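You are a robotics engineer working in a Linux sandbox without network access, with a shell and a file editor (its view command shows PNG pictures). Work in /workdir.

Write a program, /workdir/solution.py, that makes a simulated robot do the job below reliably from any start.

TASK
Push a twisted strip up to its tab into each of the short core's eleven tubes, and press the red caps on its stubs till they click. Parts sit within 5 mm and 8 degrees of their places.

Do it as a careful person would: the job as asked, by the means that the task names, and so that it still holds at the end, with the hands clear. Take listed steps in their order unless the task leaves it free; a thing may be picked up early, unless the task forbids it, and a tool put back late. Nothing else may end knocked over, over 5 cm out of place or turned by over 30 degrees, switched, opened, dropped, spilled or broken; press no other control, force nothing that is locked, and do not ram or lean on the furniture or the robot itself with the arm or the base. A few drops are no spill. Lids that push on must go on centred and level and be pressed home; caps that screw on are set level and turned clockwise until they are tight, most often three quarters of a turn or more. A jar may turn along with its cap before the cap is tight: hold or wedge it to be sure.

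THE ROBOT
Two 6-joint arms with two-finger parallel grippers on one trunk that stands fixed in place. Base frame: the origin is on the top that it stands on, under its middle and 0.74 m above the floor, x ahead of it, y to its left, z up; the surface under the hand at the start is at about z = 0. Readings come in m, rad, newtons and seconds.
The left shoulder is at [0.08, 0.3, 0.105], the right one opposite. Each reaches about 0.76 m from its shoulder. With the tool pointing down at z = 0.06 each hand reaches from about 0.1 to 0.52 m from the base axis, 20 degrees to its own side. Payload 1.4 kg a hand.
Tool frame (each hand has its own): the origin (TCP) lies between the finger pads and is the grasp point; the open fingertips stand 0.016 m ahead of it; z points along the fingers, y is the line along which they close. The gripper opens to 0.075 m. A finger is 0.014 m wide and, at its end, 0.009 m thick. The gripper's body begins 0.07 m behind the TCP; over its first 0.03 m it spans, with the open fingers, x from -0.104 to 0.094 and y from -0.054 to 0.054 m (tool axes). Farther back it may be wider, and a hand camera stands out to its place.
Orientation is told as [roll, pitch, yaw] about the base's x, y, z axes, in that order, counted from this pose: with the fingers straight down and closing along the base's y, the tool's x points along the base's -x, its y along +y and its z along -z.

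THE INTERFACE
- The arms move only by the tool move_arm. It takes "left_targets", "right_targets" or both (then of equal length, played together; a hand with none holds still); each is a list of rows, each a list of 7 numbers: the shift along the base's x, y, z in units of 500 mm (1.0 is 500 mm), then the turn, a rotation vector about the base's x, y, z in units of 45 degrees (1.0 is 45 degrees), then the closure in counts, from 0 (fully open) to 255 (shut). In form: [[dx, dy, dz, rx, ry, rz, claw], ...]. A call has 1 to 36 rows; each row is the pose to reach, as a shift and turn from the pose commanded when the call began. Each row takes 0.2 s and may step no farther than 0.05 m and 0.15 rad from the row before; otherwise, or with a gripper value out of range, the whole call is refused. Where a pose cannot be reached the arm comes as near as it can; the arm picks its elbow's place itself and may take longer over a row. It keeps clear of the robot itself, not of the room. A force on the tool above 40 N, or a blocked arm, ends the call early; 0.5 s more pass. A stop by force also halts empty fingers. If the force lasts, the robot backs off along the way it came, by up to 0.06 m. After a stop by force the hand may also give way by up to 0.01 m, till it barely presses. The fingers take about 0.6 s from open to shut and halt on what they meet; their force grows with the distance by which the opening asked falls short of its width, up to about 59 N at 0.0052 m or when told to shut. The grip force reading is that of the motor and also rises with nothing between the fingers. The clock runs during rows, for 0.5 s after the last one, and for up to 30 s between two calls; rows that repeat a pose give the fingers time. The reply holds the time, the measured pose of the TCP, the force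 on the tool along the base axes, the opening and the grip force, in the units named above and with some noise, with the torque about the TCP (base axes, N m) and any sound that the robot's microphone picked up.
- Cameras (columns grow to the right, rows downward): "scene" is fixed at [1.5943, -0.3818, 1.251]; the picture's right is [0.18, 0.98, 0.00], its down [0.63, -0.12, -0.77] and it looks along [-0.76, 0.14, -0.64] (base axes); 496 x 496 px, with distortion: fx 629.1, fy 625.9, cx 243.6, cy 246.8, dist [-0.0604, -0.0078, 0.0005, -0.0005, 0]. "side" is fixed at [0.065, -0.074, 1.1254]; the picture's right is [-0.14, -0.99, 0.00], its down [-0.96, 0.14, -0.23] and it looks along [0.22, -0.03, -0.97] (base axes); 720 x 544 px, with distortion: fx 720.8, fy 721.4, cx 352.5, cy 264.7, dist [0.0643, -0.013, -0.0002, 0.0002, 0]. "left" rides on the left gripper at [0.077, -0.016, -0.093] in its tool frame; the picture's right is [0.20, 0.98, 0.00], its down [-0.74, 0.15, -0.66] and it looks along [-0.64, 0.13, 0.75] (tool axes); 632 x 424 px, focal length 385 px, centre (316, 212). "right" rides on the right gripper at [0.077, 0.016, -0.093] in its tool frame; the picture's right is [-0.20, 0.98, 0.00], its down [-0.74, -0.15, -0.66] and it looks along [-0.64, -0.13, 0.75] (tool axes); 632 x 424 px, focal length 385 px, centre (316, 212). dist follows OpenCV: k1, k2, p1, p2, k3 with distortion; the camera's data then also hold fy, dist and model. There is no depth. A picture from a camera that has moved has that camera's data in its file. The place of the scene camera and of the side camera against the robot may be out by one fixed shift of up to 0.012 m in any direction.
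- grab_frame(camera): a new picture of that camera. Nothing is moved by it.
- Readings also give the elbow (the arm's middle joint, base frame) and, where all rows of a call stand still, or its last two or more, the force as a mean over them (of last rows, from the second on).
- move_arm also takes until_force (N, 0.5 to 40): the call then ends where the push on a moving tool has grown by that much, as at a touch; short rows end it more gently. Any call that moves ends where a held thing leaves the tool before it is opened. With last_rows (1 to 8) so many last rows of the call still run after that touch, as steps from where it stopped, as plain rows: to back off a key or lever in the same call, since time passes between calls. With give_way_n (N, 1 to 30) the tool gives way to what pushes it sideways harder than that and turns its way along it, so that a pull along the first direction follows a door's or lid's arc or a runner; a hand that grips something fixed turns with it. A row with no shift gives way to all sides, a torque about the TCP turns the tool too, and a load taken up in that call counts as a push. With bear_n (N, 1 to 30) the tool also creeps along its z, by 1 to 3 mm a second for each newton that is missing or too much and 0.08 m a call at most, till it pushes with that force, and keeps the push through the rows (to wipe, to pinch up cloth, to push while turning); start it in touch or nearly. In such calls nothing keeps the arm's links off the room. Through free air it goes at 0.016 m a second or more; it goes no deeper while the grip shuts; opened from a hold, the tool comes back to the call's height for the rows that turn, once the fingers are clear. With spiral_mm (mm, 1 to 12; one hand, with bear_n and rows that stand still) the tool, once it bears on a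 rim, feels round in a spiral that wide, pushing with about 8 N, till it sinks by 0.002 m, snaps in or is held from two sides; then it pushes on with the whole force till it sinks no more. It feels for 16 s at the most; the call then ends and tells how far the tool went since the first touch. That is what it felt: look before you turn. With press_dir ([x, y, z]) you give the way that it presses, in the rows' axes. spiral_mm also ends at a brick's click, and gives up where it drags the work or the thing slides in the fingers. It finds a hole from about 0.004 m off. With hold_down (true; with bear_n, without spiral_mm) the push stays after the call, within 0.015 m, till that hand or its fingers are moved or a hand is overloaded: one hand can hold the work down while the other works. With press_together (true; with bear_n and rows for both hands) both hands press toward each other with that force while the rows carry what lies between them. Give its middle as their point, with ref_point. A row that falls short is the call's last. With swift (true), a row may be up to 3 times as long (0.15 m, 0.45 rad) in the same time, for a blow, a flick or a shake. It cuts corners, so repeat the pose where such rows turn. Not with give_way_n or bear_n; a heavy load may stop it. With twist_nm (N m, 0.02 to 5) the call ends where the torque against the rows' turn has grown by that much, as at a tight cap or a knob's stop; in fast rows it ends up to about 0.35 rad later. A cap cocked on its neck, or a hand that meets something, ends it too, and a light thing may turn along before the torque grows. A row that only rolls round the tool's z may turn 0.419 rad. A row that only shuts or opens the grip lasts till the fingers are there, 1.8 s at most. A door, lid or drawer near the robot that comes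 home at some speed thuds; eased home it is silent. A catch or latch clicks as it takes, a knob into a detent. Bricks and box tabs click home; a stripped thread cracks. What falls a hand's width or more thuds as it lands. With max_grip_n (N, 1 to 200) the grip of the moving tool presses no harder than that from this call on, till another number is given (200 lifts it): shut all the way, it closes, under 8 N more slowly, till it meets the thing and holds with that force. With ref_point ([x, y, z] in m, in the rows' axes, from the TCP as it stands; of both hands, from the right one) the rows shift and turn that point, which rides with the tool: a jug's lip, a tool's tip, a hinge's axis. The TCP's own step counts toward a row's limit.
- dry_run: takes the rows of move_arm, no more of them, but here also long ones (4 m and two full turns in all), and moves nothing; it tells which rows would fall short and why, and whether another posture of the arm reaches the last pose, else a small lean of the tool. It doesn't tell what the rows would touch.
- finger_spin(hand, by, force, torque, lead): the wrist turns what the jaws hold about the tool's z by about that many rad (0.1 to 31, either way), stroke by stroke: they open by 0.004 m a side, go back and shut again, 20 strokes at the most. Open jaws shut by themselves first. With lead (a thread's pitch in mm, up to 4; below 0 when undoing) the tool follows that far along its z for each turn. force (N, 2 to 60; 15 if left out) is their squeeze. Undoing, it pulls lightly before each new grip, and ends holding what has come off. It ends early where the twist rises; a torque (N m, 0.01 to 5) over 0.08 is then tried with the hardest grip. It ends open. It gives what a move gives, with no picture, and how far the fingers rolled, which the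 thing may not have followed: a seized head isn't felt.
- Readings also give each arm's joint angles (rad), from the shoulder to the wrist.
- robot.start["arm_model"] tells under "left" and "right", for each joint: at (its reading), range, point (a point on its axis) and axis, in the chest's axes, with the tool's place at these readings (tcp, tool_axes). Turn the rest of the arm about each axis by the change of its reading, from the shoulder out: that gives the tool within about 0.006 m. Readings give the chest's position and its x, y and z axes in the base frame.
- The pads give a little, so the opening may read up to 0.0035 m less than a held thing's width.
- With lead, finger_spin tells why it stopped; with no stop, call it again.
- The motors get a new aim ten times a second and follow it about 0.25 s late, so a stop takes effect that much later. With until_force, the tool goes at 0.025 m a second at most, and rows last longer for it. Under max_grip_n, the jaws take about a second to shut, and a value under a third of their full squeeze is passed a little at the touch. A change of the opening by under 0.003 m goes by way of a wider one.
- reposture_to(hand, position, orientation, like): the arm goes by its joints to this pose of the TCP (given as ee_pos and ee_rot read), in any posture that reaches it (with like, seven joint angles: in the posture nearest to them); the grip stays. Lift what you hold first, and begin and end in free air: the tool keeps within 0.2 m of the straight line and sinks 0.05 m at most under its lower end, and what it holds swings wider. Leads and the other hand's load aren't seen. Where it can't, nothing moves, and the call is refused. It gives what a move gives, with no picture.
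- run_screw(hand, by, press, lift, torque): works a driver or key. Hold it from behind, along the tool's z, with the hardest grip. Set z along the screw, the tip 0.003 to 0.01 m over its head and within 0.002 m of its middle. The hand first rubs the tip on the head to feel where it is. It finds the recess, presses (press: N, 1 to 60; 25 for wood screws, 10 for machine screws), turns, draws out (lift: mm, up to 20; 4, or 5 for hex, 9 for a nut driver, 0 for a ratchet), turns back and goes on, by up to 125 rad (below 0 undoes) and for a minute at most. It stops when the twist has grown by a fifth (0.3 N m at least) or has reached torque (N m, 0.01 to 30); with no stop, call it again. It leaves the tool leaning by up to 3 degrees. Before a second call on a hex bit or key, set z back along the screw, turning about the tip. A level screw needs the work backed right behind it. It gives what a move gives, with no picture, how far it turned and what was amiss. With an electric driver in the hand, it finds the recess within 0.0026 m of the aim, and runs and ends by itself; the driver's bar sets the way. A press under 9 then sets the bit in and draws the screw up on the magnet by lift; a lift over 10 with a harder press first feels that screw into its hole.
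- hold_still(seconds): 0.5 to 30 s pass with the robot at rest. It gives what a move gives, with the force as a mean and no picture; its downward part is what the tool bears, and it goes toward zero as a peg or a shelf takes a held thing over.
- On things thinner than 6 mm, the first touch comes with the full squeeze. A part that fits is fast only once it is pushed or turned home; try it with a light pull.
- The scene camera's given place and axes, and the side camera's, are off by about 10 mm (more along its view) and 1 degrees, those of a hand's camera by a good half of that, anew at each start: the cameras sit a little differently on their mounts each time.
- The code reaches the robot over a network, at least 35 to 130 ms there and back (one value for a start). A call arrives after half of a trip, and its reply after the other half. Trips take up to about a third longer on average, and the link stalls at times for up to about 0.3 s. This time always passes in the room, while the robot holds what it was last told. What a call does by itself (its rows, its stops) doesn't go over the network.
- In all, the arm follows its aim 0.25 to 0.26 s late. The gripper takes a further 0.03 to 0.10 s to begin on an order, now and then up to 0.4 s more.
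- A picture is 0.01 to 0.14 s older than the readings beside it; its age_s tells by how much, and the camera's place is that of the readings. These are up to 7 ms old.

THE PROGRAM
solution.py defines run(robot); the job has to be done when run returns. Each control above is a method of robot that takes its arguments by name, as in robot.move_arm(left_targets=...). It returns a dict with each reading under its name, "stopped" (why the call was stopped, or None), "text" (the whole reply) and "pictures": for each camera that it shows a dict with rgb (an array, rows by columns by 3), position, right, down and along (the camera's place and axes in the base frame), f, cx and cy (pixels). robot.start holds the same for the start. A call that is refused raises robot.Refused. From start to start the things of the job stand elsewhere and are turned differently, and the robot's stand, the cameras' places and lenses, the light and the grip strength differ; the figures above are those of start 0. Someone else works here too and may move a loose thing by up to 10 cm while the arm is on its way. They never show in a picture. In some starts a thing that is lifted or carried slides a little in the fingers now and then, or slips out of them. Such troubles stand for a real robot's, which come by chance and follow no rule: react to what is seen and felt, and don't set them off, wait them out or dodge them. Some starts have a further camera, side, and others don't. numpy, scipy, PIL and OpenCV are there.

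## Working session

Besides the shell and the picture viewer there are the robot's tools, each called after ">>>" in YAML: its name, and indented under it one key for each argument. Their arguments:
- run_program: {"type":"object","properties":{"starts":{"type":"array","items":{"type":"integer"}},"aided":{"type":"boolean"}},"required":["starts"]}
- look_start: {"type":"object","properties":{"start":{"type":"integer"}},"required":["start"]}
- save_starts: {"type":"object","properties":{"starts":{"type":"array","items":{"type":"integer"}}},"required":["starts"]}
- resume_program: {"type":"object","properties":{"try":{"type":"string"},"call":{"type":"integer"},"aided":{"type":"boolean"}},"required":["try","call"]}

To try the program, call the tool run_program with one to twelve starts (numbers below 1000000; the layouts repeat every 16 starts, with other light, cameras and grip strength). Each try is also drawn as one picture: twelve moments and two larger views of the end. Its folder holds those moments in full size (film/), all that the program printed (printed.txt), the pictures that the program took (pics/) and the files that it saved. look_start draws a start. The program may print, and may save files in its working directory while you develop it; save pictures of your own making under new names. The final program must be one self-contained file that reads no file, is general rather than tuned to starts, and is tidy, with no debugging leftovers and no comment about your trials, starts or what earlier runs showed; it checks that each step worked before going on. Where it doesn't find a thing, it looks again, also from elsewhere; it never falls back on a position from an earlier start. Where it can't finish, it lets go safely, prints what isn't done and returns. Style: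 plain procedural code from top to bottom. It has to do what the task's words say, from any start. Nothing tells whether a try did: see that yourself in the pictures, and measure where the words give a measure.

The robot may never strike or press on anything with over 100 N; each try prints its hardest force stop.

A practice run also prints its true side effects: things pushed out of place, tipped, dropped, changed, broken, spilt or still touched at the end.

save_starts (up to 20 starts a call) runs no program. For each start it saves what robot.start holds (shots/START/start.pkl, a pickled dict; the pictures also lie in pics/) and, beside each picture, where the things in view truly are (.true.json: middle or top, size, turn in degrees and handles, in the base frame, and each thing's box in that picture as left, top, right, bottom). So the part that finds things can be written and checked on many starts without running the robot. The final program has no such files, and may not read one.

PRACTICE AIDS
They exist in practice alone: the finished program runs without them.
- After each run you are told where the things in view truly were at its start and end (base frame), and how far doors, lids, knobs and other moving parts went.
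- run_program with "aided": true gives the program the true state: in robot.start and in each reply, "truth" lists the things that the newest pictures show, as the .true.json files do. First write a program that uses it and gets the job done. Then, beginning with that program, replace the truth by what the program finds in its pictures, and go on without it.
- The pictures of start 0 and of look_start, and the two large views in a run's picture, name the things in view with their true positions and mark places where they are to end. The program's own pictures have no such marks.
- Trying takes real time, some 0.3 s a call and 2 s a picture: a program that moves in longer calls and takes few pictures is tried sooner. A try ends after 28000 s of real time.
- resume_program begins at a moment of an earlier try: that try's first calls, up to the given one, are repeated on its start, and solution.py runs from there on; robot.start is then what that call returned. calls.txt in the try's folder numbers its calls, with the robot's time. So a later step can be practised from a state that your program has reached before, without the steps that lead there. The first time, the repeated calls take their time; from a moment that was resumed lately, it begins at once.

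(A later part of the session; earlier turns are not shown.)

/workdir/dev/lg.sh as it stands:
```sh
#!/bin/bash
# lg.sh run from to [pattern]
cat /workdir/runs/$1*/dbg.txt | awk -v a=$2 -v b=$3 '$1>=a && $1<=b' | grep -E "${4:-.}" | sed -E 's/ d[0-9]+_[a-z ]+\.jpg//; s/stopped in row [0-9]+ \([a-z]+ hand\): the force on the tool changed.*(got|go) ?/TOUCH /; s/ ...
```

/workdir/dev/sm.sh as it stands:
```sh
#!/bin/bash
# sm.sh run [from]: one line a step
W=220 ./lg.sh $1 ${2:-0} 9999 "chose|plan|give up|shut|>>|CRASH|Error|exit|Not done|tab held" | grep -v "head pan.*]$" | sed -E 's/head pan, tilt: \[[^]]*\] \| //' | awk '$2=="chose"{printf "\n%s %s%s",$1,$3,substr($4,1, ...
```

```bash
cd /workdir/dev; cat p3_strip.py p7_strips.py
```

```text
# ---------------------------------------------------------------- strips
# A strip's frame lies in its middle, with x toward the tip and z across the tab.

TIP, TAB_END, SHOULDER, TWIST_START, HALF_TURN = 0.071, -0.071, -0.049, -0.045, 0.040
HALF_WIDTH, HALF_TAB, HALF_THICK, HALF_TAB_THICK = 0.009, 0.012, 0.0007, 0.001
TAPER_START, HALF_TIP = 0.063, 0.006
LEFT_HANDED = 1.0


def twist(x):
    return LEFT_HANDED * np.pi * np.maximum(x - TWIST_START, 0) / HALF_TURN


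def half_width(x):
    return np.where(x < SHOULDER, HALF_TAB, np.interp(x, (TAPER_START, TIP), (HALF_WIDTH, HALF_TIP)))


def strip_point(x, across):
    """The point at x along a strip and at -1 to 1 across it."""
    r = across * half_width(x)
    return np.stack([x + 0 * r, r * np.sin(twist(x)), r * np.cos(twist(x))], -1)


def strip_edges():
    """Points on a strip's rim: place, direction, the way out of the sheet, the sheet's normal."""
    xs = np.r_[np.arange(-0.069, -0.050, 0.002), np.arange(-0.047, 0.0705, 0.002)]
    X, along, out = [], [], []
    for side in (1, -1):
        X.append(strip_point(xs, side))
        along.append(unit(strip_point(xs + 1e-4, side) - X[-1]))
        out.append(unit(X[-1] * (0, 1, 1)))
    for x, across, way in ((TAB_END, np.linspace(-0.85, 0.85, 11), -EX),
                           (SHOULDER - 1e-6, np.array([-0.88, 0.88]), EX),
                           (TIP, np.array([-0.5, 0, 0.5]), EX)):
        X.append(strip_point(np.full(len(across), x), across))
        along.append(0 * X[-1] + unit(strip_point(np.array(x), 1) * (0, 1, 1)))
        out.append(0 * X[-1] + way)
    X, along, out = np.vstack(X), np.vstack(along), np.vstack(out)
    return X, along, out, unit(np.cross(along, out))


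STRIP_EDGES = strip_edges()
HATCHING = strip_point(np.linspace(TAB_END, TIP, 700), (-1.0) ** np.arange(700))
STRIP_SHAPE = np.vstack([strip_point(np.linspace(TAB_END, TIP, 27), s) for s in (1, 0, -1)])


def draw_strip(view, T, canvas):
    uv = np.round(np.clip(project(view, HATCHING, T), -999, 1999) * 8).astype(np.int32)
    return cv2.polylines(canvas, [uv], False, 1, shift=3)


def add_colours(view):
    """Balance the colours on the green mat, and tell for each pixel how much bare metal it shows."""
    rgb = view["rgb"] + 1
    tint = np.log(rgb[..., ::2] / rgb[..., 1:2])
    green = (tint[..., 0] < -0.17) & (tint.sum(2) < -0.3) & (rgb[..., 1] > 35) & (view["free"] > 0)
    tints = W["tints"][view["hand"]]
    if green.sum() > 5000:
        tints.append(np.median(tint[green], 0))
    white = np.exp(np.median(tints, 0) + (0.33, 0.075)) if tints else (1, 1)
    r, g, b = rgb[..., 0] / np.float32(white[0]), rgb[..., 1], rgb[..., 2] / np.float32(white[1])
    metal = np.minimum.reduce([(r - 0.72 * g) / 0.28, (b - 0.78 * g) / 0.22, (g - 0.6 * r) / 0.4, g])
    view["metal"] = np.maximum(metal, 0)
    view["pure"] = view["metal"] / g
    view["red"] = np.clip((r - 1.4 * np.maximum(g, b)) / (r + 10), 0, 1)
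    view["redness"], view["yellow"] = r - 1.5 * g + 0.5 * b, (r + g) / 2 - b


def measure_strip(view, T, reach):
    X, along, out, normal = STRIP_EDGES
    eye = unit(apply(inv(T), view["T"][:3, 3]) - X)
    thick = np.where(X[:, :1] < SHOULDER, HALF_TAB_THICK, HALF_THICK)
    X = np.vstack([X + thick * normal, X - thick * normal])
    along, out, eye = np.tile(along, (2, 1)), np.tile(out, (2, 1)), np.tile(eye, (2, 1))
    normal = np.vstack([normal, -normal])
    rim_seen, face_seen = np.sum(out * eye, 1), np.sum(normal * eye, 1)
    uv, n = edge_normals(view, T, X, along, out + normal)
    covered = sample(draw_strip(view, T, np.zeros(view["grey"].shape, np.uint8)), uv + 1.8 * n) > 0
    outline = (rim_seen > 0) != (face_seen > 0)
    use = (outline & ~covered | (rim_seen > 0.8)) & (sample(view["free"], uv) > 0.99) & ~in_core(apply(T, X))
    miss, strength = find_edges(-view["metal"], uv[use], n[use], reach)
    return X[use], n[use], miss, np.clip((strength - 3) / 12, 0, 1)


def strip_support(view, T):
    """Millimetres of this strip's outline that the picture bears out, and that it could show."""
    X, _, miss, weight = measure_strip(view, T, 1.5)
    return 2 * np.sum(weight * np.exp(-(miss / 0.9) ** 2)), 2 * len(X)


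def strip_guesses(view, skip):
    """Likely poses, from blobs of metal that line up like a strip's lobes."""
    pure = np.where(view["free"] > 0, np.where(skip, 0, np.clip(2.5 * view["pure"] - 1, -1, 1)), 0)
    pure = pure.astype(np.float32)
    lobe = 0.007 * view["f"] / view["T"][2, 3]
    bright = np.clip(view["metal"] / (np.median(view["grey"]) + 10), 0, 1) * (pure > 0)
    blobs = cv2.GaussianBlur(bright, (0, 0), 0.45 * lobe) - cv2.GaussianBlur(bright, (0, 0), 1.6 * lobe)
    peaks = (blobs == cv2.dilate(blobs, np.ones((int(2 * lobe) | 1,) * 2))) & (blobs > 0.12)
    rows, cols = np.nonzero(peaks)
    order = np.argsort(-blobs[rows, cols])[:40]
    yaw, roll = (g.ravel() for g in np.meshgrid(np.arange(72) * 5 * DEG, np.arange(6) * 30 * DEG))
    xs = np.arange(-0.068, 0.069, 0.004)
    guesses = []
    for uv in np.c_[cols, rows][order]:
        best = []
        for z in (0.009, 0.028):
            spot = on_plane(view, uv, z)
            if not on_mat(spot):
                continue
            axis = np.c_[np.cos(yaw), np.sin(yaw), 0 * yaw]
            side = unit(np.cross(view["T"][:3, 3] - spot, axis))
            tab = np.cos(roll)[:, None] * np.cross(axis, side) + np.sin(roll)[:, None] * side
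            R = np.stack([axis, np.cross(tab, axis), tab], 2)
            lobe_x = wrap(TWIST_START + HALF_TURN * (0.5 - LEFT_HANDED * roll / np.pi) - 0.01, HALF_TURN) + 0.01
            middle = spot - lobe_x[:, None] * axis
            spine = middle[:, None] + xs[:, None] * axis[:, None]
            rim = np.einsum("hij,xj->hxi", R, strip_point(xs, 1))
            wide = abs(np.einsum("hxi,hi->hx", rim, side))[..., None]
            margin = (wide + 0.0035) * side[:, None]
            inside = sum(sample(pure, project(view, spine + s * rim)) for s in (-0.5, 0.5))
            outside = sum(sample(pure, project(view, spine + s * margin)) for s in (-1, 1))
            score = np.sum((inside + 0.6) * (0.15 + wide[..., 0] / 0.009) - 0.5 * (outside + 2), 1) / len(xs)
            best += [(score[k], pose(R[k], middle[k])) for k in np.argsort(-score)[:1]]
        if best and max(b[0] for b in best) > 0.05:
            guesses.append(max(best, key=lambda b: b[0]))
    return [g[1] for g in sorted(guesses, key=lambda g: -g[0])]


def spread(T, along, across, up, roll, tilt, yaw):
    """A strip's covariance from spreads (m, degrees) that are told as for a strip lying level."""
    side = unit(np.cross(EZ, T[:3, 0]))
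    R = np.kron(np.eye(2), T[:3, :3].T @ np.c_[T[:3, 0], side, np.cross(T[:3, 0], side)])
    return R @ np.diag(np.array([along, across, up, roll * DEG, tilt * DEG, yaw * DEG]) ** 2) @ R.T


def look_alikes(T):
    """Poses that put the lobes in the same places: slid along the screw, and end for end."""
    flipped = nudge(T, (0, 0, 0, 0, 0, np.pi))
    flipped = nudge(flipped, (0, 0, 0, -2 * twist(0.0), 0, 0))
    return [nudge(S, (d, 0, 0, -LEFT_HANDED * np.pi * d / HALF_TURN, 0, 0))
            for S, shifts in ((T, (-0.04, -0.02, -0.01, 0.01, 0.02, 0.04)), (flipped, np.arange(-0.02, 0.061, 0.01)))
            for d in shifts]


def fit_strip(views, T, rough=True):
    """The best pose near T, whichever end is the tab; with its support and information."""
    def fitted(S, reaches):
        S, info, _ = fit_outline(views, S, measure_strip, spread(S, 0.004, 0.004, 0.006, 20, 5, 5), reaches)
        return sum(strip_support(v, S)[0] for v in views), S, info

    best = fitted(T, (7, 5, 4, 3, 2, 1.5) if rough else (4, 3, 2, 1.5))
    for _ in range(2):
        rivals = sorted(look_alikes(best[1]), key=lambda S: -sum(strip_support(v, S)[0] for v in views))
        rival = max((fitted(S, (4, 3, 2, 1.5)) for S in rivals[:3]), key=lambda r: r[0])
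        if rival[0] <= best[0] + 2:
            break
        best = rival
    return best


def on_mat(p):
    x, y, _ = apply(inv(core_pose()), p)
    return -0.34 < x < 0.22 and abs(y) < 0.61 and not (-0.002 < x < 0.2 and abs(y) < 0.175)


def in_core(X):
    Y = apply(inv(core_pose()), X)
    return (Y[:, 0] > -0.002) & (Y[:, 0] < 0.13) & (abs(Y[:, 1]) < 0.16)


def measure_tab(view, T, reach):
    """Edges of a tab in a tube. Its faces mirror the room, so any change of colour counts."""
    eye = apply(inv(T), view["T"][:3, 3]) - (TAB_END, 0, 0)
    X, along = tab_edges(np.sign(eye[1]))
    uv, n = edge_normals(view, T, X, along, unit(X - X.mean(0)))
    use = sample(view["free"], uv) > 0.99
    miss, strength = find_edges(view["rgb"], uv[use], n[use], reach)
    return X[use], n[use], miss, np.clip((strength - 2) / 5, 0, 1)


def tab_edges(near):
    """Points and directions on a tab's top and rear edges, and on the lower one of its near side."""
    xs, zs = np.linspace(TAB_END + 0.001, SHOULDER - 0.002, 12), np.linspace(-0.9, 0.9, 12) * HALF_TAB
    lines = [(np.c_[xs, 0 * xs + y, 0 * xs + z], EX) for y, z in ((1, 1), (-1, 1), (near, -1))]
    lines += [(np.c_[0 * zs + TAB_END, 0 * zs + y, zs / HALF_TAB], EZ) for y in (1, -1)]
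    lines += [(np.array([(TAB_END, y, z) for y in (-0.4, 0, 0.4) for z in (1, -1)]), EY)]
    X = np.vstack([p for p, _ in lines]) * (1, HALF_TAB_THICK, HALF_TAB)
    return X, np.vstack([0 * p + d for p, d in lines])


def find_tab(view, tube):
    """The pose of the strip in a tube, and the share of its tab's edges that the picture bears out."""
    gx, gy = (cv2.Sobel(view["rgb"], -1, *d, scale=1 / 8) * view["free"][..., None] for d in ((1, 0), (0, 1)))
    contrast = np.dstack([np.sum(a * b, 2) for a, b in ((gx, gx), (gx, 2 * gy), (gy, gy))])
    home, (rim, way, _, normal) = in_tube(tube, 0), STRIP_EDGES
    eye, neck = apply(inv(home), view["T"][:3, 3]), (rim[:, 0] > SHOULDER) & (rim[:, 0] < 0)
    shifts = np.array(list(itertools.product(np.arange(2, -48, -1), np.arange(-2, 2.1, 0.67), (-1.4,)))) / 1000
    best = []
    for roll in np.arange(-90, 90, 3) * DEG:
        R = rot(EX * roll)
        X, along = tab_edges(np.sign(eye @ R[:, 1]))
        X = np.vstack([X] + [rim[neck] + s * HALF_THICK * normal[neck] for s in (1, -1)]) @ R.T
        n = edge_normals(view, home, X, np.vstack([along, way[neck], way[neck]]) @ R.T, EY + EZ)[1]
        Y = X + shifts[:, None]
        across = np.sum(sample(contrast, project(view, Y, home)) * (n[:, [0, 0, 1]] * n[:, [0, 1, 1]]), 2)
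        score = np.sum((np.clip(across, 0, 144) ** 0.25 - 1.3) * ((Y[..., 0] < SHOULDER - 0.001) | (X[:, 0] < SHOULDER)), 1)
        best.append((score.max(), nudge(home, np.r_[shifts[score.argmax()], roll, 0, 0])))
    W["dbg"] = best  #DBG
    T = max(best, key=lambda b: b[0])[1]
    cov = np.diag([0.001, 0.0006, 0.0004, 3 * DEG, 0.2 * DEG, 0.3 * DEG]) ** 2
    T = fit_outline([view], T, measure_tab, cov, (1.5, 1.5, 1.5))[0]
    _, _, miss, weight = measure_tab(view, T, 1.5)
    return T, np.sum(weight * (abs(miss) < 0.8)) / len(along)


# ---------------------------------------------------------------- taking parts up and laying them down

def holds(h):
    """Whether the shut fingers read otherwise than they do when empty."""
    opening, force = W["empty"][h]
    return opening_of(h) > opening + 0.0003 or W["reply"][h + "_grip_force"] > force + 4


def forget(parts, part):
    parts[:] = [p for p in parts if p is not part]


def close_up(h, part, shape, facing):
    """Look at a part from just above, if possible with the hand turned as it will take it."""
    X, view, around = apply(part["T"], shape), blank_view(h), obstacles(h)
    turn = heading(facing @ pose(DOWN))
    part.update(whole=False, support=0)
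    for yaw, pitch, ahead, height in itertools.product((0, -20, 20), (0, 12), (0.05, 0.035), (0.075, 0.06, 0.09)):
        R = rot(EZ * (turn + yaw * DEG)) @ DOWN @ rot(-EY * pitch * DEG)
        T = pose(R, part["T"][:3, 3] - R @ (-ahead, 0, height))
        q = ik(h, T)
        if (in_range(q) and shown(view, T, X, around[1][:0]).all()
                and np.all(clearances(h, q, FULL_OPENING, around)[:2] > 0.012) and travel(h, q, FULL_OPENING)):
            view = look_round(h)
            dbg("close", part["whole"], part.get("support"), part["T"][:3, 3], heading(part["T"]) / DEG, roll_of(part["T"]) / DEG, show=(view, dbg_parts()))  #DBG
            break
    if not part["whole"]:
        view = scan(h, X, distances=(0.18, 0.26))
        dbg("scan", part["whole"], part.get("support"), part["T"][:3, 3], heading(part["T"]) / DEG, roll_of(part["T"]) / DEG, show=(view, dbg_parts()))  #DBG


def is_clear(h, tool, up, opening, around, margins):
    """Whether the hand can come down to a grasp, shut and rise again."""
    qs = [ik(h, shifted(tool, d)) for d in (0 * up, 0.015 * up, 0.04 * up, 0.04 * up + 0.04 * EZ)]
    checks = zip(qs + qs[:1], [opening] * 4 + [opening / 3])
    return (all(in_range(q, 0.06) for q in qs)
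            and all(np.all(clearances(h, q, o, around)[:2] > margins) for q, o in checks))


def pick(h, grasp, lift):
    """Take a part as planned, `lift` higher than the map has it, and raise it. True if it was taken."""
    tool, up = shifted(grasp["tool"], lift * EZ), grasp["up"]
    if not travel(h, ik(h, shifted(tool, 0.04 * up)), grasp["opening"]):
        return False
    if set_down(h, tool, up, 0.001):
        dbg("at grasp", gap(tool, tool_pose(h)) * SC)  #DBG
        grip(h, 0)
        dbg("shut", opening_of(h), W["reply"][h + "_grip_force"], holds(h), gap(tool, tool_pose(h)) * SC)  #DBG
        if holds(h):
            grasp["grip"] = grasp["taken"] = grasp["grips"][int(opening_of(h) > 0.012)]
            W["held"][h] = grasp
            raised = shifted(tool, 0.04 * up)
            play(h, line(h, tool, raised, 0.012) + line(h, raised, shifted(raised, 0.04 * EZ), 0.02))
            return True
        grip(h, grasp["opening"])
    move(h, shifted(tool, 0.05 * up), 0.015)
    return False


def let_go(h, wider=0.02):
    """Open by degrees, so that the fingers steady the part as it settles, and rise."""
    W["held"][h], T = None, fk(h, commanded(h))
    steps = np.arange(0.004, wider + 0.001, 0.004)
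    rise = 0.5 * abs(T[2, 1]) * steps
    play(h, [ik(h, shifted(T, z * EZ)) for z in rise], opening_of(h) + steps, contact=True)
    for z in (0.06, 0.035):
        if in_range(ik(h, shifted(T, z * EZ)), 0):
            move(h, shifted(T, z * EZ), 0.015)
            break


def lay_down(h, place, parts):
    """Carry what is held to a place on the mat and leave it there. True if it got there."""
    tool, T = place
    if not (travel(h, ik(h, shifted(tool, 0.06 * EZ))) and set_down(h, tool, EZ, 0.003) and holds(h)):
        return False
    dbg("laid", T[:3, 3], heading(T) / DEG, roll_of(T) / DEG, opening_of(h))  #DBG
    parts.append({"T": T, "support": 0, "whole": False, "fails": W["held"][h]["fails"]})
    let_go(h)
    return True


def free_spots(shape, around):
    """Poses on the mat before the core where a part would lie in the clear, the roomiest first."""
    x, y, yaw = W["random"].uniform((0.12, -0.45, -2.2), (core_pose()[0, 3], 0.45, 2.2), (900, 3)).T
    spots = [pose(rot(EZ * a), (u, v, 0.012)) for u, v, a in zip(x, y, yaw)]
    X = np.array([apply(S, shape) for S in spots])
    room = np.minimum(around[0].query(X)[0], fixed_distance(X.reshape(-1, 3)).reshape(len(X), -1))
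    cost = 0.25 * abs(yaw) + 0.3 * abs(y) - 20 * np.minimum(room.min(1), 0.04) - 10 * np.minimum(room[:, 0], 0.06)
    return (spots[k] for k in np.argsort(cost) if room[k].min() > 0.02 and X[k, :, 0].min() > 0.09
            and on_mat(spots[k][:3, 3]) and not by_the_mouths(X[k]))


def by_the_mouths(X):
    """Whether any of these points would be hard to get at once the tabs stand out over it."""
    Y = apply(inv(core_pose()), X)
    return bool(np.any((Y[:, 0] > -0.045) & (Y[:, 0] < 0.01) & (abs(Y[:, 1]) < 0.165)))


def resting(h, tool, grasp, around):
    """The tool's pose, at the height that holds its part just over the mat; None if there's no room for it."""
    if not in_range(ik(h, tool)):
        return None
    lowest = apply(tool, np.vstack([apply(grasp["grip"], grasp["shape"]), hand_balls(h, 0.024)[:, :3]]))[:, 2].min()
    tool = shifted(tool, -lowest * EZ)
    qs = [ik(h, shifted(tool, z * EZ)) for z in (0, 0.012, 0.07)]
    free = all(in_range(q, 0.08) and np.all(clearances(h, q, opening, around)[:2] > (-0.001, 0.004))
               for q, opening in zip(qs, (0.024, 0.045, 0.045)))
    return tool if free else None


# ---------------------------------------------------------------- grasps on strips

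TAB_GRIP, READY = -0.063, TIP - SHOULDER + 0.014


def upright(T):
    return unit(EZ - T[:3, 0] * T[2, 0])


def roll_of(T):
    """The tab's lean from upright, about the strip's length."""
    return wrap(np.arctan2(np.cross(upright(T), T[:3, 2]) @ T[:3, 0], upright(T) @ T[:3, 2]), np.pi)


def rolled(T, angle):
    return nudge(T, (0, 0, 0, angle, 0, 0))


def lean(grip):
    """How far a held strip is rolled from having its tab along the fingers."""
    return np.arctan2(-grip[2, 1], -grip[2, 2])


def holding(T, grip):
    """The tool's pose that brings a held strip's axis onto T's, with the fingers along T's z."""
    return T @ inv(rolled(grip, -lean(grip)))


def hand_over(T, x, depth, tilt=0.0, pitch=0.0, way=1):
    """The tool astride a strip at x, its fingertips `depth` past the axis.

    It tilts about the strip and pitches along it; with way 1 its camera is on the tab's side.
    """
    along = way * T[:3, 0]
    up = rot(T[:3, 0] * tilt) @ upright(T)
    R = np.c_[-along, np.cross(up, along), -up] @ rot(-EY * pitch)
    return pose(R, apply(T, (x, 0, 0)) - depth * up - R @ (0.001, 0, FINGER_TIP))


def grasp_choices(T, direct):
    """Grasps on the tab's faces, on its edges or on a neck: cost, x, tilt, pitch, way, opening, least depth."""
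    for tilt, pitch, way in itertools.product(np.arange(-40, 41, 8) * DEG, np.array([15, 25, 5, 35, -3]) * DEG,
                                              (1,) if direct else (1, -1)):
        rest, cost = wrap(roll_of(T) - tilt, np.pi), abs(pitch - 17 * DEG) + abs(tilt)
        across, high = 2 * HALF_TAB * abs(np.sin(rest)), HALF_TAB * np.cos(rest)
        if abs(rest) < 50 * DEG:
            yield cost + 3 * rest ** 2, TAB_GRIP, tilt, pitch, way, across + 0.014, 0.001
        if abs(rest) > 66 * DEG:
            yield cost + 1.3 + 100 * high, TAB_GRIP, tilt, pitch, way, across + 0.011, high + 0.002
        necks = TWIST_START + HALF_TURN * (rest / np.pi % 1 + np.arange(3))
        for x, opening, depth in itertools.product(() if direct else necks, (0.027, 0.02), (0.007, 0.003)):
            if TWIST_START + 0.006 < x < 0.052:
                yield cost + 6.5 + 5 * abs(x) - 55 * opening - 250 * depth, x, tilt, pitch, way, opening, depth


def strip_grasps(h, T, direct, around, margin, variety=0.0):
    """Clear grasps within reach, the best first; the direct ones suit a tube as they are.

    The jaws turn a tab till its faces lie on them, unless they catch it by its edges.
    """
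    choices = sorted(grasp_choices(T, direct), key=lambda c: c[0] + variety * W["random"].random())
    for _, x, tilt, pitch, way, opening, least in choices:
        up = rot(T[:3, 0] * tilt) @ upright(T)
        for depth in np.arange(0.007, least - 0.0005, -0.002):
            tool = hand_over(T, x, depth, tilt, pitch, way)
            if not in_range(ik(h, tool), 0.06):
                break
            if is_clear(h, tool, up, opening, around, (min(0.001, margin / 2), margin)):
                grip = inv(tool) @ T
                turned = rolled(grip, -wrap(lean(grip), np.pi)) if x == TAB_GRIP else grip
                yield {"tool": tool, "up": up, "opening": opening, "shape": STRIP_SHAPE,
                       "info": (float(round(x, 3)), round(tilt / DEG), round(pitch / DEG), way, float(round(depth, 3)), float(round(opening, 3)), round(wrap(lean(grip), np.pi) / DEG)),  #DBG
                       "grip": turned if least < 0.0015 else grip, "grips": (turned, grip)}
                break


def in_tube(tube, short):
    """A strip's pose in line with a tube, tab upright, this far short of home."""
    return core_pose() @ pose(p=MOUTHS[tube] - (SHOULDER + short) * EX)


def squaring_pose(tube, short, roll=0.0):
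    """The tool on a tab's end, leaning back so far that it can push the tab home."""
    return hand_over(in_tube(tube, short), TAB_END + 0.004, 0.005, roll, 36 * DEG)


def checking_pose(tube, yaw):
    return hand_over(in_tube(tube, 0) @ pose(rot(EZ * yaw), TAB_END * EX), -0.025, -0.045, pitch=12 * DEG)


def seating_way(h, tube):
    return [squaring_pose(tube, 0), squaring_pose(tube, 0.04), checking_pose(tube, -38 * DEG * SIDE[h])]


def can_insert(h, tube, grip=None):
    """Whether the arm can fill a tube with this grip, or with one of the usual ones."""
    if grip is None:
        return any(can_insert(h, tube, inv(hand_over(np.eye(4), TAB_GRIP, 0.004, pitch=p * DEG))) for p in (15, -3))
    way = [holding(in_tube(tube, short), grip) for short in (READY + 0.006, 0.015)] + seating_way(h, tube)
    return all(in_range(q, 0.1) and camera_room(h, q) > 0.002 for q in (ik(h, T) for T in way))


def strip_place(h, grasp, takers, around):
    """Where to lay a strip so that one of the takers can get it by the tab: the tool's pose and the strip's."""
    for S in free_spots(SPINE * 1.15, around):
        able = [arm for arm in takers if in_range(ik(arm, hand_over(S, TAB_GRIP, 0, pitch=15 * DEG)), 0.25)]
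        tool = resting(h, holding(S, grasp["grip"]), grasp, around) if able else None
        lies = [rolled(nudge(S, (0, 0, -0.003, 0, 0, yaw)), roll * DEG)
                for yaw, roll in ((0.2, 50), (-0.2, -50), (0.2, -78), (-0.2, 78))]
        if tool is not None and any(all(next(strip_grasps(arm, L, True, around, 0.008), None) for L in lies)
                                    for arm in able):
            return tool, shifted(tool @ grasp["grip"], -0.002 * EZ)
    return None


def strip_plan(h, strip, tube, direct, margin):
    """A grasp that brings the strip to the tube, or else one with a place to lay it down; or None."""
    around, takers = obstacles(h, [strip]), [arm for arm in HANDS if can_insert(arm, tube)]
    options = strip_grasps(h, strip["T"], direct, around, margin, max(strip["fails"] - 1.3, 0))
    if direct:
        return next((g for g in options if can_insert(h, tube, g["grip"])), None) if h in takers else None
    for grasp in itertools.islice(options, 5):
        place = strip_place(h, grasp, takers, around)
        if place:
            return dict(grasp, place=place)
    return None


def burdened(strip):
    """Whether another strip lies across this one."""
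    mine = apply(strip["T"], SPINE)
    for other in W["strips"]:
        d = apply(other["T"], SPINE)[:, None] - mine
        if other is not strip and np.any((np.hypot(d[..., 0], d[..., 1]) < 0.012) & (d[..., 2] > 0.005)):
            return True
    return False


def in_the_way(strip, tube):
    X = apply(inv(in_tube(tube, 0)) @ strip["T"], STRIP_SHAPE)
    return np.any((X[:, 0] > -0.25) & (X[:, 0] < SHOULDER) & (abs(X[:, 1]) < 0.025) & (X[:, 2] > -0.018))


def soon_shut_in(strip, tube):
    """Whether the strip would be hard to get at with this tube filled."""
    X = apply(strip["T"], SPINE[:9])
    near = abs(apply(inv(in_tube(tube, 0)), X)[:, 1]) < 0.06
    return by_the_mouths(X[near])


def choose_strip(tube):
    """The strip, arm and grasp to go on with. What is in the way comes first, what needs no restaging next."""
    jobs = []
    for strip, h, direct, margin in itertools.product(W["strips"], HANDS, (True, False), (0.003, -0.002)):
        y = strip["T"][1, 3]
        cost = (not direct) + 1.2 * strip["fails"] + 2.5 * burdened(strip) + 1.5 * (margin < 0) - 0.5 * y
        cost += 0.2 * (not strip["whole"]) + 0.1 * (y * SIDE[h] < 0)
        cost -= 4 * in_the_way(strip, tube) + 3 * soon_shut_in(strip, tube)
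        if y * SIDE[h] > -0.25 and strip["fails"] < 8:
            jobs.append((cost, strip, h, direct, margin))
    for _, strip, h, direct, margin in sorted(jobs, key=lambda job: job[0]):
        grasp = strip_plan(h, strip, tube, direct, margin)
        if grasp:
            return strip, h, grasp
    return None
```

```bash
cd /workdir/dev; cat p9_caps.py p9_main.py; ./sm.sh 022_start22; ./sm.sh 022_start25
```

```text
# ---------------------------------------------------------------- caps on stubs

def cap_grasps(h, T, around, margin):
    """Clear grasps on a standing cap, the best first."""
    natural = np.arctan2(T[1, 3] - 0.3 * SIDE[h], T[0, 3] - 0.06) / 2
    choices = itertools.product(np.arange(0, 51, 10) * DEG, np.arange(-180, 180, 15) * DEG, (0.046, 0.036))
    for pitch, yaw, opening in sorted(choices, key=lambda c: 3 * abs(c[0] - 0.15) + abs(wrap(c[1] - natural)) / 2 - 40 * c[2]):
        S = pose(rot(EZ * yaw), T[:3, 3])
        tool = hand_over(S, 0, 0.002, pitch=pitch)
        if is_clear(h, tool, EZ, opening, around, (max(margin, 0.001), margin)):
            yield {"tool": tool, "up": EZ, "opening": opening, "shape": CAP_SHAPE,
                   "info": (round(pitch / DEG), round(yaw / DEG), opening),  #DBG
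                   "grip": inv(tool) @ S, "grips": (inv(tool) @ S,) * 2}


def over_stub(stub, height, yaw=0.0):
    """A cap's pose with its rim this high over a stub's top."""
    return core_pose() @ pose(rot(EZ * yaw), (*STUBS[stub], STUB_TOP + CAP_HEIGHT / 2 + height - TUBE_Z))


def stub_yaw(h, stub, grip):
    """How to turn the hand to bring a cap onto a stub; None if it can't."""
    around = obstacles(h)
    for yaw in sorted(np.arange(-60, 61, 10) * DEG, key=abs):
        qs = [ik(h, over_stub(stub, height, yaw) @ inv(grip)) for height in (0.04, 0.01, -0.02)]
        if all(in_range(q, 0.1) for q in qs) and np.all(clearances(h, qs[1], 0.04, around)[:2] > (0.002, 0.012)):
            return yaw
    return None


def cap_place(h, grasp, takers, around):
    """Where to stand a cap so that one of the takers can get it: the tool's pose and the cap's."""
    for S in free_spots(CAP_SHAPE * 1.6, around):
        tool = resting(h, S @ inv(grasp["grip"]), grasp, around)
        if tool is not None and any(in_range(ik(taker, hand_over(pose(p=S[:3, 3]), 0, 0, pitch=10 * DEG)), 0.2)
                                    for taker in takers):
            return tool, tool @ grasp["grip"]
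    return None


def cap_plan(h, cap, stub, direct, margin):
    """A grasp that brings the cap to the stub, or else one with a place to stand it; or None."""
    around = obstacles(h, [cap])
    options = itertools.islice(cap_grasps(h, cap["T"], around, margin), 12)
    usual = inv(hand_over(np.eye(4), 0, 0.002, pitch=10 * DEG))
    takers = [arm for arm in HANDS if stub is None or stub_yaw(arm, stub, usual) is not None]
    if direct:
        return None if stub is None else next((g for g in options if stub_yaw(h, stub, g["grip"]) is not None), None)
    for grasp in itertools.islice(options, 3):
        place = cap_place(h, grasp, takers, around)
        if place:
            return dict(grasp, place=place)
    return None


def choose_cap(caps, stub):
    """The cap, arm and grasp to go on with. With no stub given, the cap is only to be stood elsewhere."""
    jobs = []
    for cap, h, direct, margin in itertools.product(caps, HANDS, (True, False), (0.003, -0.002)):
        y = cap["T"][1, 3]
        cost = (not direct) + 1.2 * cap["fails"] + 1.5 * (margin < 0) + 0.5 * (not cap["whole"]) - y * SIDE[h]
        if cap["fails"] < 8:
            jobs.append((cost + (0 if stub is None else abs(y - over_stub(stub, 0)[1, 3])), cap, h, direct, margin))
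    for _, cap, h, direct, margin in sorted(jobs, key=lambda job: job[0]):
        grasp = cap_plan(h, cap, stub, direct, margin)
        if grasp:
            return cap, h, grasp
    return None


def measure_held_cap(h, stub):
    """Measure the held cap against its stub with both hands' cameras. False if that fails."""
    held, tool = W["held"][h], tool_pose(h)
    beside, own = look(OTHER[h]), look(h)
    views = [beside, own] if sight_core(beside) else [own]
    own["T"], seen = tool @ mount(h), tool @ held["grip"]
    score = sight_stub(own, stub)
    T, agree = fit_cap([own], own["T"] @ inv(mount(h)) @ held["grip"], 0.003, 0.003)
    T, both = fit_cap(views, T, 0.003, 0.003)
    dbg("cap grip", len(views), score, W["dbg"], agree, both, gap(seen, T) * SC, true_caps(), show=(own, [(T, measure_cap)]))  #DBG
    dbg("cap side", np.linalg.norm((beside["T"] - T)[:3, 3]), show=(beside, [(T, measure_cap)]))  #DBG
    if max(agree, both) < 0.5:
        return False
    held["grip"] = inv(tool) @ T
    return True


def cap_height(h):
    """How far the held cap's rim is over the stubs' tops."""
    return (tool_pose(h) @ W["held"][h]["grip"])[2, 3] - over_stub(0, 0)[2, 3]


def clicked():
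    return "snap" in W["reply"]["text"]


def start_cap(h, stub, yaw):
    """Bring the held cap down over the stub. True once it has sunk onto it."""
    def at(height):
        return over_stub(stub, height, yaw) @ inv(W["held"][h]["grip"])

    if not travel(h, ik(h, at(0.04))):
        return False
    for attempt in range(5):
        if attempt % 2 == 0:
            subject = np.vstack([apply(over_stub(stub, z), CAP_SHAPE[:12:2]) for z in (0.015, -0.015)])
            watch(h, subject, over_stub(stub, 0)[:3, 3], [at(z) for z in (0.05, 0.015, -0.02)])
        move(h, at(0.015), 0.012)
        settle(h, at(0.015))
        if not holds(h):
            return False
        if not measure_held_cap(h, stub):
            continue
        for height in (0.009, 0.006, 0.004, 0.0025):
            move(h, at(height))
        dbg("over", (tool_pose(h) - at(0))[:3, 3] * 1000)  #DBG
        move(h, at(-0.009), 0.003, contact=True)
        dbg("sunk", (tool_pose(h) - at(0))[:3, 3] * 1000, W["reply"][h + "_wrist_force"])  #DBG
        if cap_height(h) > -0.005 and attempt:
            play(h, [commanded(h)] * 2, bear_n=12, spiral_mm=6, press_dir=[0, 0, -1])
        if cap_height(h) < -0.005:
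            return True
        move(h, shifted(tool_pose(h), 0.008 * EZ), 0.004)
    move(h, at(0.04), 0.012)
    return False


def press_down(h, home):
    """Press straight down on a cap, harder by degrees, till it clicks; then ease off. True if it clicked."""
    heard = clicked()
    for beyond in (0.008, 0.013, 0.018):
        if heard or move(h, shifted(home, -beyond * EZ), 0.003, contact=True):
            break
        heard = clicked()
        dbg("press", heard, (tool_pose(h) - home)[:3, 3] * 1000, W["reply"][h + "_wrist_force"])  #DBG
    heard = heard or clicked()
    move(h, tool_pose(h), contact=True)
    return heard


def check_cap(h, stub):
    """Look at a stub. Returns how far its cap is above home, or None if it has none."""
    home = over_stub(stub, COLLAR_TOP - STUB_TOP)
    X = np.vstack([apply(home, CAP_SHAPE[::2]), apply(core_pose(), core_marks())])
    for _ in range(3):
        if go_to_see(h, X, eyes_round(home[:3, 3], (0.17, 0.26), (150, 210), (30, 45))):
            view = look(h)
            if sight_core(view):
                T, agree = fit_cap([view], home, 0.0005, 0.006)
                dbg("cap seen", agree, gap(home, T) * SC, true_caps(), show=(view, [(T, measure_cap)]))  #DBG
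                if agree > 0.5:
                    return gap(home, T)[2]
    return None


def press_cap(h, stub):
    """Press the held cap onto a stub. True if it has left the hand that way."""
    yaw = stub_yaw(h, stub, W["held"][h]["grip"])
    if yaw is None or not start_cap(h, stub, yaw):
        return False
    home = over_stub(stub, COLLAR_TOP - STUB_TOP, yaw)
    heard = press_down(h, home @ inv(W["held"][h]["grip"]))
    let_go(h, 0.016)
    on_top = hand_over(home, 0, -CAP_HEIGHT / 2)
    for presses in range(3):
        proud = check_cap(h, stub)
        W["capped"][stub] = proud is not None or heard
        W["clicked"][stub] = (proud is None and heard) or (proud is not None and proud < 0.002 and (heard or presses > 0))
        if W["clicked"][stub] or proud is None or not travel(h, ik(h, shifted(on_top, 0.03 * EZ)), 0):
            break
        settle(h, shifted(on_top, 0.02 * EZ))
        heard = press_down(h, on_top)
        move(h, shifted(on_top, 0.04 * EZ), 0.015)
    return True


def cap_step(caps, stub):
    """Put one of these caps on the stub, or stand it somewhere better. False if none can be had."""
    job = choose_cap(caps, stub)
    if job is None:
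        return False
    cap, h, grasp = job
    dbg("chose", "cap", stub, h, cap["T"][:3, 3], "place" in grasp)  #DBG
    grasp = take(h, cap, W["caps"], CAP_SHAPE, grasp, lambda h, c, *how: cap_plan(h, c, stub, *how))
    if grasp and not (lay_down(h, grasp["place"], W["caps"]) if "place" in grasp else press_cap(h, stub)):
        give_up_hold(h, W["caps"], cap_place)
    return True


# ---------------------------------------------------------------- the job

def feel_empty_fingers():
    still = [[0, 0, 0, 0, 0, 0, 255]] * 4
    reply = call("move_arm", left_targets=still, right_targets=still)
    W["empty"] = {h: (reply[h + "_opening"], reply[h + "_grip_force"]) for h in HANDS}
    dbg("empty", W["empty"])  #DBG


def find_everything():
    places = [np.array([0.34, y, TUBE_Z]) for y in (0, 0.12, -0.12)]
    for h in HANDS:
        if not (find_core(h, places) and calibrate(h)):
            return False
        dbg("found", W["cal"][24:], offsets(h) / DEG)  #DBG
        places = [core_pose()[:3, 3]]
    survey(mat_points())
    dbg_map()  #DBG
    return True


def clear_the_mouths():
    """Move caps that the tabs would shut in."""
    for _ in range(5):
        checkpoint()  #DBG
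        if not cap_step([cap for cap in W["caps"] if by_the_mouths(apply(cap["T"], CAP_SHAPE))], None):
            break


def crowding_caps():
    return [cap for cap in W["caps"]
            if any(cdist(apply(strip["T"], SPINE), cap["T"][None, :3, 3]).min() < 0.06 for strip in W["strips"])]


def fill_tubes():
    surveys = 0
    for _ in range(60):
        checkpoint()  #DBG
        if W["filled"].all() or surveys > 3:
            break
        if not strip_step(int(np.argmin(W["filled"]))) and not (surveys and cap_step(crowding_caps(), None)):
            surveys += 1
            survey(mat_points())
            dbg_map()  #DBG


def inspect_tabs():
    """Look at every tab and seat again those that have shifted, till they and their neighbours are right."""
    doubtful = W["filled"].copy()
    for _ in range(3 * TUBES):
        if not doubtful.any():
            break
        checkpoint()  #DBG
        tube = int(np.argmax(doubtful))
        h = max(HANDS, key=lambda arm: can_insert(arm, tube) + SIDE[arm] * in_tube(tube, 0)[1, 3])
        make_room(h, seating_way(h, tube))
        short, roll, sure = check_tab(h, tube)
        W["seated"][tube], doubtful[tube] = sure and short < 0.0035 and abs(roll) < 5.5 * DEG, False
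        if not W["seated"][tube]:
            seat(h, tube, short, roll)
            doubtful |= W["filled"] & (abs(np.arange(TUBES) - tube) == 1)


def cap_stubs():
    surveys = 0
    for _ in range(16):
        checkpoint()  #DBG
        if all(W["capped"]) or surveys > 2:
            break
        if not any(cap_step(W["caps"], stub) for stub, done in enumerate(W["capped"]) if not done):
            surveys += 1
            survey(mat_points())


def report():
    for tube in np.flatnonzero(~W["seated"]):
        print(f"Not done: tube {tube + 1} from the left", "is not seated." if W["filled"][tube] else "has no strip.")
    for stub, side in enumerate(HANDS):
        if not W["clicked"][stub]:
            print(f"Not done: the {side} stub", "has a cap that isn't home." if W["capped"][stub] else "has no cap.")


def work():
    clear_the_mouths()
    for _ in range(3):
        fill_tubes()
        filled = W["filled"].copy()
        inspect_tabs()
        if np.array_equal(filled, W["filled"]):
            break
    cap_stubs()


def run(robot):
    W.update(robot=robot, reply=robot.start, random=np.random.default_rng(0), strips=[], caps=[], fitted=[],
             filled=np.zeros(TUBES, bool), seated=np.zeros(TUBES, bool), capped=[False, False], clicked=[False, False],
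             claw=dict.fromkeys(HANDS, 0), aim=dict.fromkeys(HANDS), held=dict.fromkeys(HANDS))
    start_calibration(robot.start)
    feel_empty_fingers()
    for h in HANDS:
        park(h)
    if find_everything():
        work()
    else:
        print("Not done: the core was not found.")
    for h in HANDS:
        park(h)
    report()

63 0r (-0.063,-8,15,1,0.005,0.019,-11) 0.001 s s s s s s s s
178 1l (-0.063,0,15,1,0.003,0.014,0) 0.0008 s s
228 2r* (0.046,0,15,-1,0.007,0.027,47) 0.0077
244 2l (-0.063,0,15,1,0.003,0.014,0) 0.0008 s s s
304 3l (-0.063,16,5,1,0.003,0.026,30) 0.0008 s s s s
385 4r (-0.063,0,15,1,0.001,0.015,-1) 0.0006 s s s s s s s s
490 5r (-0.063,0,15,1,0.001,0.014,0) 0.001 s s s s s s
576 6r* (-0.063,0,25,-1,0.007,0.014,0) 0.0013
592 6r (-0.063,0,-3,1,0.007,0.034,71) 0.0217 s s
634 7r (-0.063,16,-3,1,0.003,0.026,30) 0.0009 GIVEUP@673 True
683 7r (-0.063,0,15,1,0.007,0.014,0) 0.0012 s s s s s s [767 the force on] s [779 the force on] s
794 8l* (-0.021,0,5,-1,0.007,0.027,-72) 0.0078
811 8l* (-0.063,0,25,-1,0.007,0.018,10) 0.0012
828 8r (-0.063,0,15,1,0.007,0.014,-1) 0.0013 s s s s s s s s
933 9r (-0.063,8,-3,1,0.003,0.035,-84) 0.0221 s s s s s s s s
1032 10r*
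1036 10r (-0.063,0,-3,1,0.007,0.014,0) 0.0026 [1047 right OOR: row] GIVEUP@1047 True
1054 10r (-0.063,16,35,1,0.003,0.016,-5) [1059 TOUCH  ] 0.0009 [1066 right OOR: row] GIVEUP@1066 True [1074 TOUCH  ]
1086 10r (-0.063,0,-3,1,0.007,0.014,0) 0.0025 [1096 right OOR: row] GIVEUP@1096 True
1105 10r (-0.063,0,-3,1,0.007,0.015,-2) 0.0026 [1115 right OOR: row] GIVEUP@1115 True
exit

54 0l (-0.063,0,-3,1,0.003,0.014,1) 0.0012 s s s s
125 1l (-0.063,40,5,1,0.007,0.019,12) 0.0008 s s
178 2l (-0.063,0,15,1,0.001,0.014,0) 0.0007 s
210 3l (-0.063,32,15,1,0.007,0.019,12) 0.0006 s s
260 4l (-0.063,0,15,1,0.001,0.014,0) 0.0004 s s
308 5l (-0.063,16,15,1,0.001,0.026,31) 0.0007 s
342 6l (-0.063,0,15,1,0.001,0.014,-1) 0.0009 s
375 7r (-0.063,24,15,1,0.001,0.023,21) 0.0008 s
406 8r (-0.063,0,15,1,0.001,0.014,-1) 0.0008 s s s s s
488 9r (-0.063,-16,-3,1,0.003,0.026,-30) 0.0012 GIVEUP@527 True
536 9r
540 9r (-0.063,0,5,1,0.005,0.034,75) 0.0015 GIVEUP@554 True
562 9r (-0.063,0,15,1,0.007,0.018,10) 0.0012 s s
634 10r* (0.022,0,15,1,0.007,0.027,-59) 0.0078
653 10r* (-0.063,-24,5,1,0.001,0.024,-24) 0.0007 s
708 cap0 (10,-30,0.046)False 0.0228 [731 heard: snap ]
736 cap1 (20,-45,0.046)False 0 EMPTY
747 cap1
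Not done: the right stub has no cap.
```

```bash
cd /workdir/dev; W=170 ./lg.sh 022_start22 95 178 "tab |squared|in |enter" | cut -c1-150; echo; W=170 ./lg.sh 022_start22 410 490 "tab |squared|in |enter" | cut -c1-150
```

```text
95 tab True 0.8117 [-5.4,0.4,-1.5,0.4,-0.0,0.1] [(0.404, 0.043, 0)]
100 tab held True 0.001 [-0.377,-0.062,-0.435,0.192,-0.171,0.182] 
101 squared True [-8.6, 0.4, 8.6] [0.8,-1.9,-1.9,-0.0,0.9,-0.5] 
105 tab True 0.7765 [-2.8,-0.1,-1.5,0.4,-0.0,0.0] [(0.406, 0.043, 0)]
112 tab held True 0.0006 [-0.1,1.3,0.8,-0.1,0.4,0.1] 
113 squared True [-8.9, -0.6, 14.8] [2.1,-0.0,-0.1,-0.1,0.8,-0.3] 
117 tab True 0.8762 [-3.5,-0.6,-1.3,12.4,0.0,-0.0] [(0.406, 0.042, 12)]
123 tab held True 0.0008 [0.0,-0.6,1.0,-0.1,0.0,-0.2] 
124 squared True [-5.8, 1.4, 7.4] [2.1,-1.2,-0.3,0.1,0.7,-0.5] 
128 tab True 0.8844 [-3.1,0.6,-1.4,-7.3,-0.0,0.0] [(0.406, 0.043, 9)]
134 tab held True 0.0008 [-0.273,0.84,-0.256,0.177,0.137,-0.109] 
135 squared True [-6.4, -0.6, 6.1] [1.2,-1.4,-1.3,0.1,1.0,-0.4] 
139 tab True 0.8203 [-3.3,0.6,-1.5,-6.1,-0.0,-0.0] [(0.406, 0.043, 7)]
147 tab held True 0.0008 [-0.1,1.2,0.8,-0.3,-0.1,-0.2] 
148 squared True [-9.1, 0.1, 14.1] [2.1,-0.3,-1.2,0.0,1.6,-0.1] 
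152 tab True 0.798 [-3.3,1.4,-1.4,1.1,-0.0,-0.0] [(0.406, 0.043, 1)]
161 tab held True 0.0009 [0.234,0.124,-0.11,-0.004,-0.241,0.287] 
162 squared True [-6.9, 0.6, 8.7] [1.2,-1.1,-2.0,0.5,1.0,-0.5] 
166 tab True 0.7973 [-3.7,0.2,-1.3,0.4,0.0,-0.0] [(0.405, 0.043, 0)]
173 tab held True 0.0009 [-0.5,1.7,0.8,-0.3,-0.3,0.1] 
174 squared True [-8.6, -0.1, 13.8] [2.2,-0.2,-1.0,-0.0,1.1,-0.2] 
178 tab True 0.8033 [-4.1,-0.2,-1.6,7.2,-0.1,0.0] [(0.405, 0.043, 7)]

410 tab held True 0.0008 [-0.121,-0.052,0.69,0.174,-0.018,-0.041] 
411 squared True [-10.9, -0.6, 16.2] [2.6,-1.4,-1.5,-0.0,1.3,-0.2] 
415 tab True 0.8629 [-4.6,-0.7,-1.5,10.8,-0.0,-0.0] [(0.404, 0.042, 11)]
421 tab held True 0.0007 [-0.467,-0.495,0.362,0.034,0.069,0.059] 
422 squared True [-8.3, 1.2, 10.0] [2.0,-1.0,-1.6,0.3,0.9,-0.4] 
426 tab True 0.8582 [-4.2,0.1,-1.4,0.4,-0.0,-0.0] [(0.405, 0.043, 0)]
431 tab held True 0.001 [-0.363,-0.428,0.623,0.098,-0.082,-0.288] 
432 squared True [-10.0, 1.1, 12.0] [2.2,-1.4,-1.2,0.3,0.7,-0.4] 
436 tab True 0.8857 [-3.9,-0.6,-1.4,4.0,-0.0,-0.0] [(0.405, 0.043, 4)]
442 tab held True 0.0007 [-0.311,-0.135,0.24,0.281,0.227,-0.111] 
443 squared True [-7.0, 0.2, 7.4] [2.0,-1.9,-1.9,0.3,1.0,-0.5] 
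447 tab True 0.7768 [-3.8,-0.7,-1.4,-0.7,-0.0,0.0] [(0.405, 0.043, 1)]
453 tab held True 0.0009 [0.5,-0.0,1.3,0.0,-0.1,0.2] 
454 squared True [-7.1, 0.4, 7.6] [2.6,-1.9,-1.3,0.3,1.3,-0.4] 
458 tab True 0.749 [-3.4,0.7,-1.5,-8.7,-0.0,-0.0] [(0.405, 0.042, 9)]
463 tab held True 0.0007 [0.896,-0.058,0.207,-0.141,0.149,0.017] 
464 squared True [-8.1, 0.1, 8.3] [2.8,-1.7,-0.5,0.0,1.1,-0.4] 
468 tab True 0.9044 [-4.2,-0.6,-1.4,4.8,-0.0,-0.0] [(0.405, 0.043, 4)]
473 tab held True 0.0008 [0.739,-0.738,0.311,0.177,-0.277,0.085] 
474 squared True [-10.0, 2.0, 10.9] [2.4,-1.8,-1.3,0.3,1.3,-0.4] 
478 tab True 0.7295 [-3.4,0.8,-1.5,-5.3,-0.0,-0.1] [(0.405, 0.043, 6)]
485 tab held True 0.0008 [-1.3,0.4,-0.1,-0.3,-0.3,-0.4] 
486 squared True [-14.7, -2.8, 20.2] [3.0,-0.8,-0.0,-0.2,1.2,-0.7] 
490 tab True 0.9032 [-3.2,-0.7,-1.4,9.0,-0.0,-0.0] [(0.406, 0.043, 9)]
```

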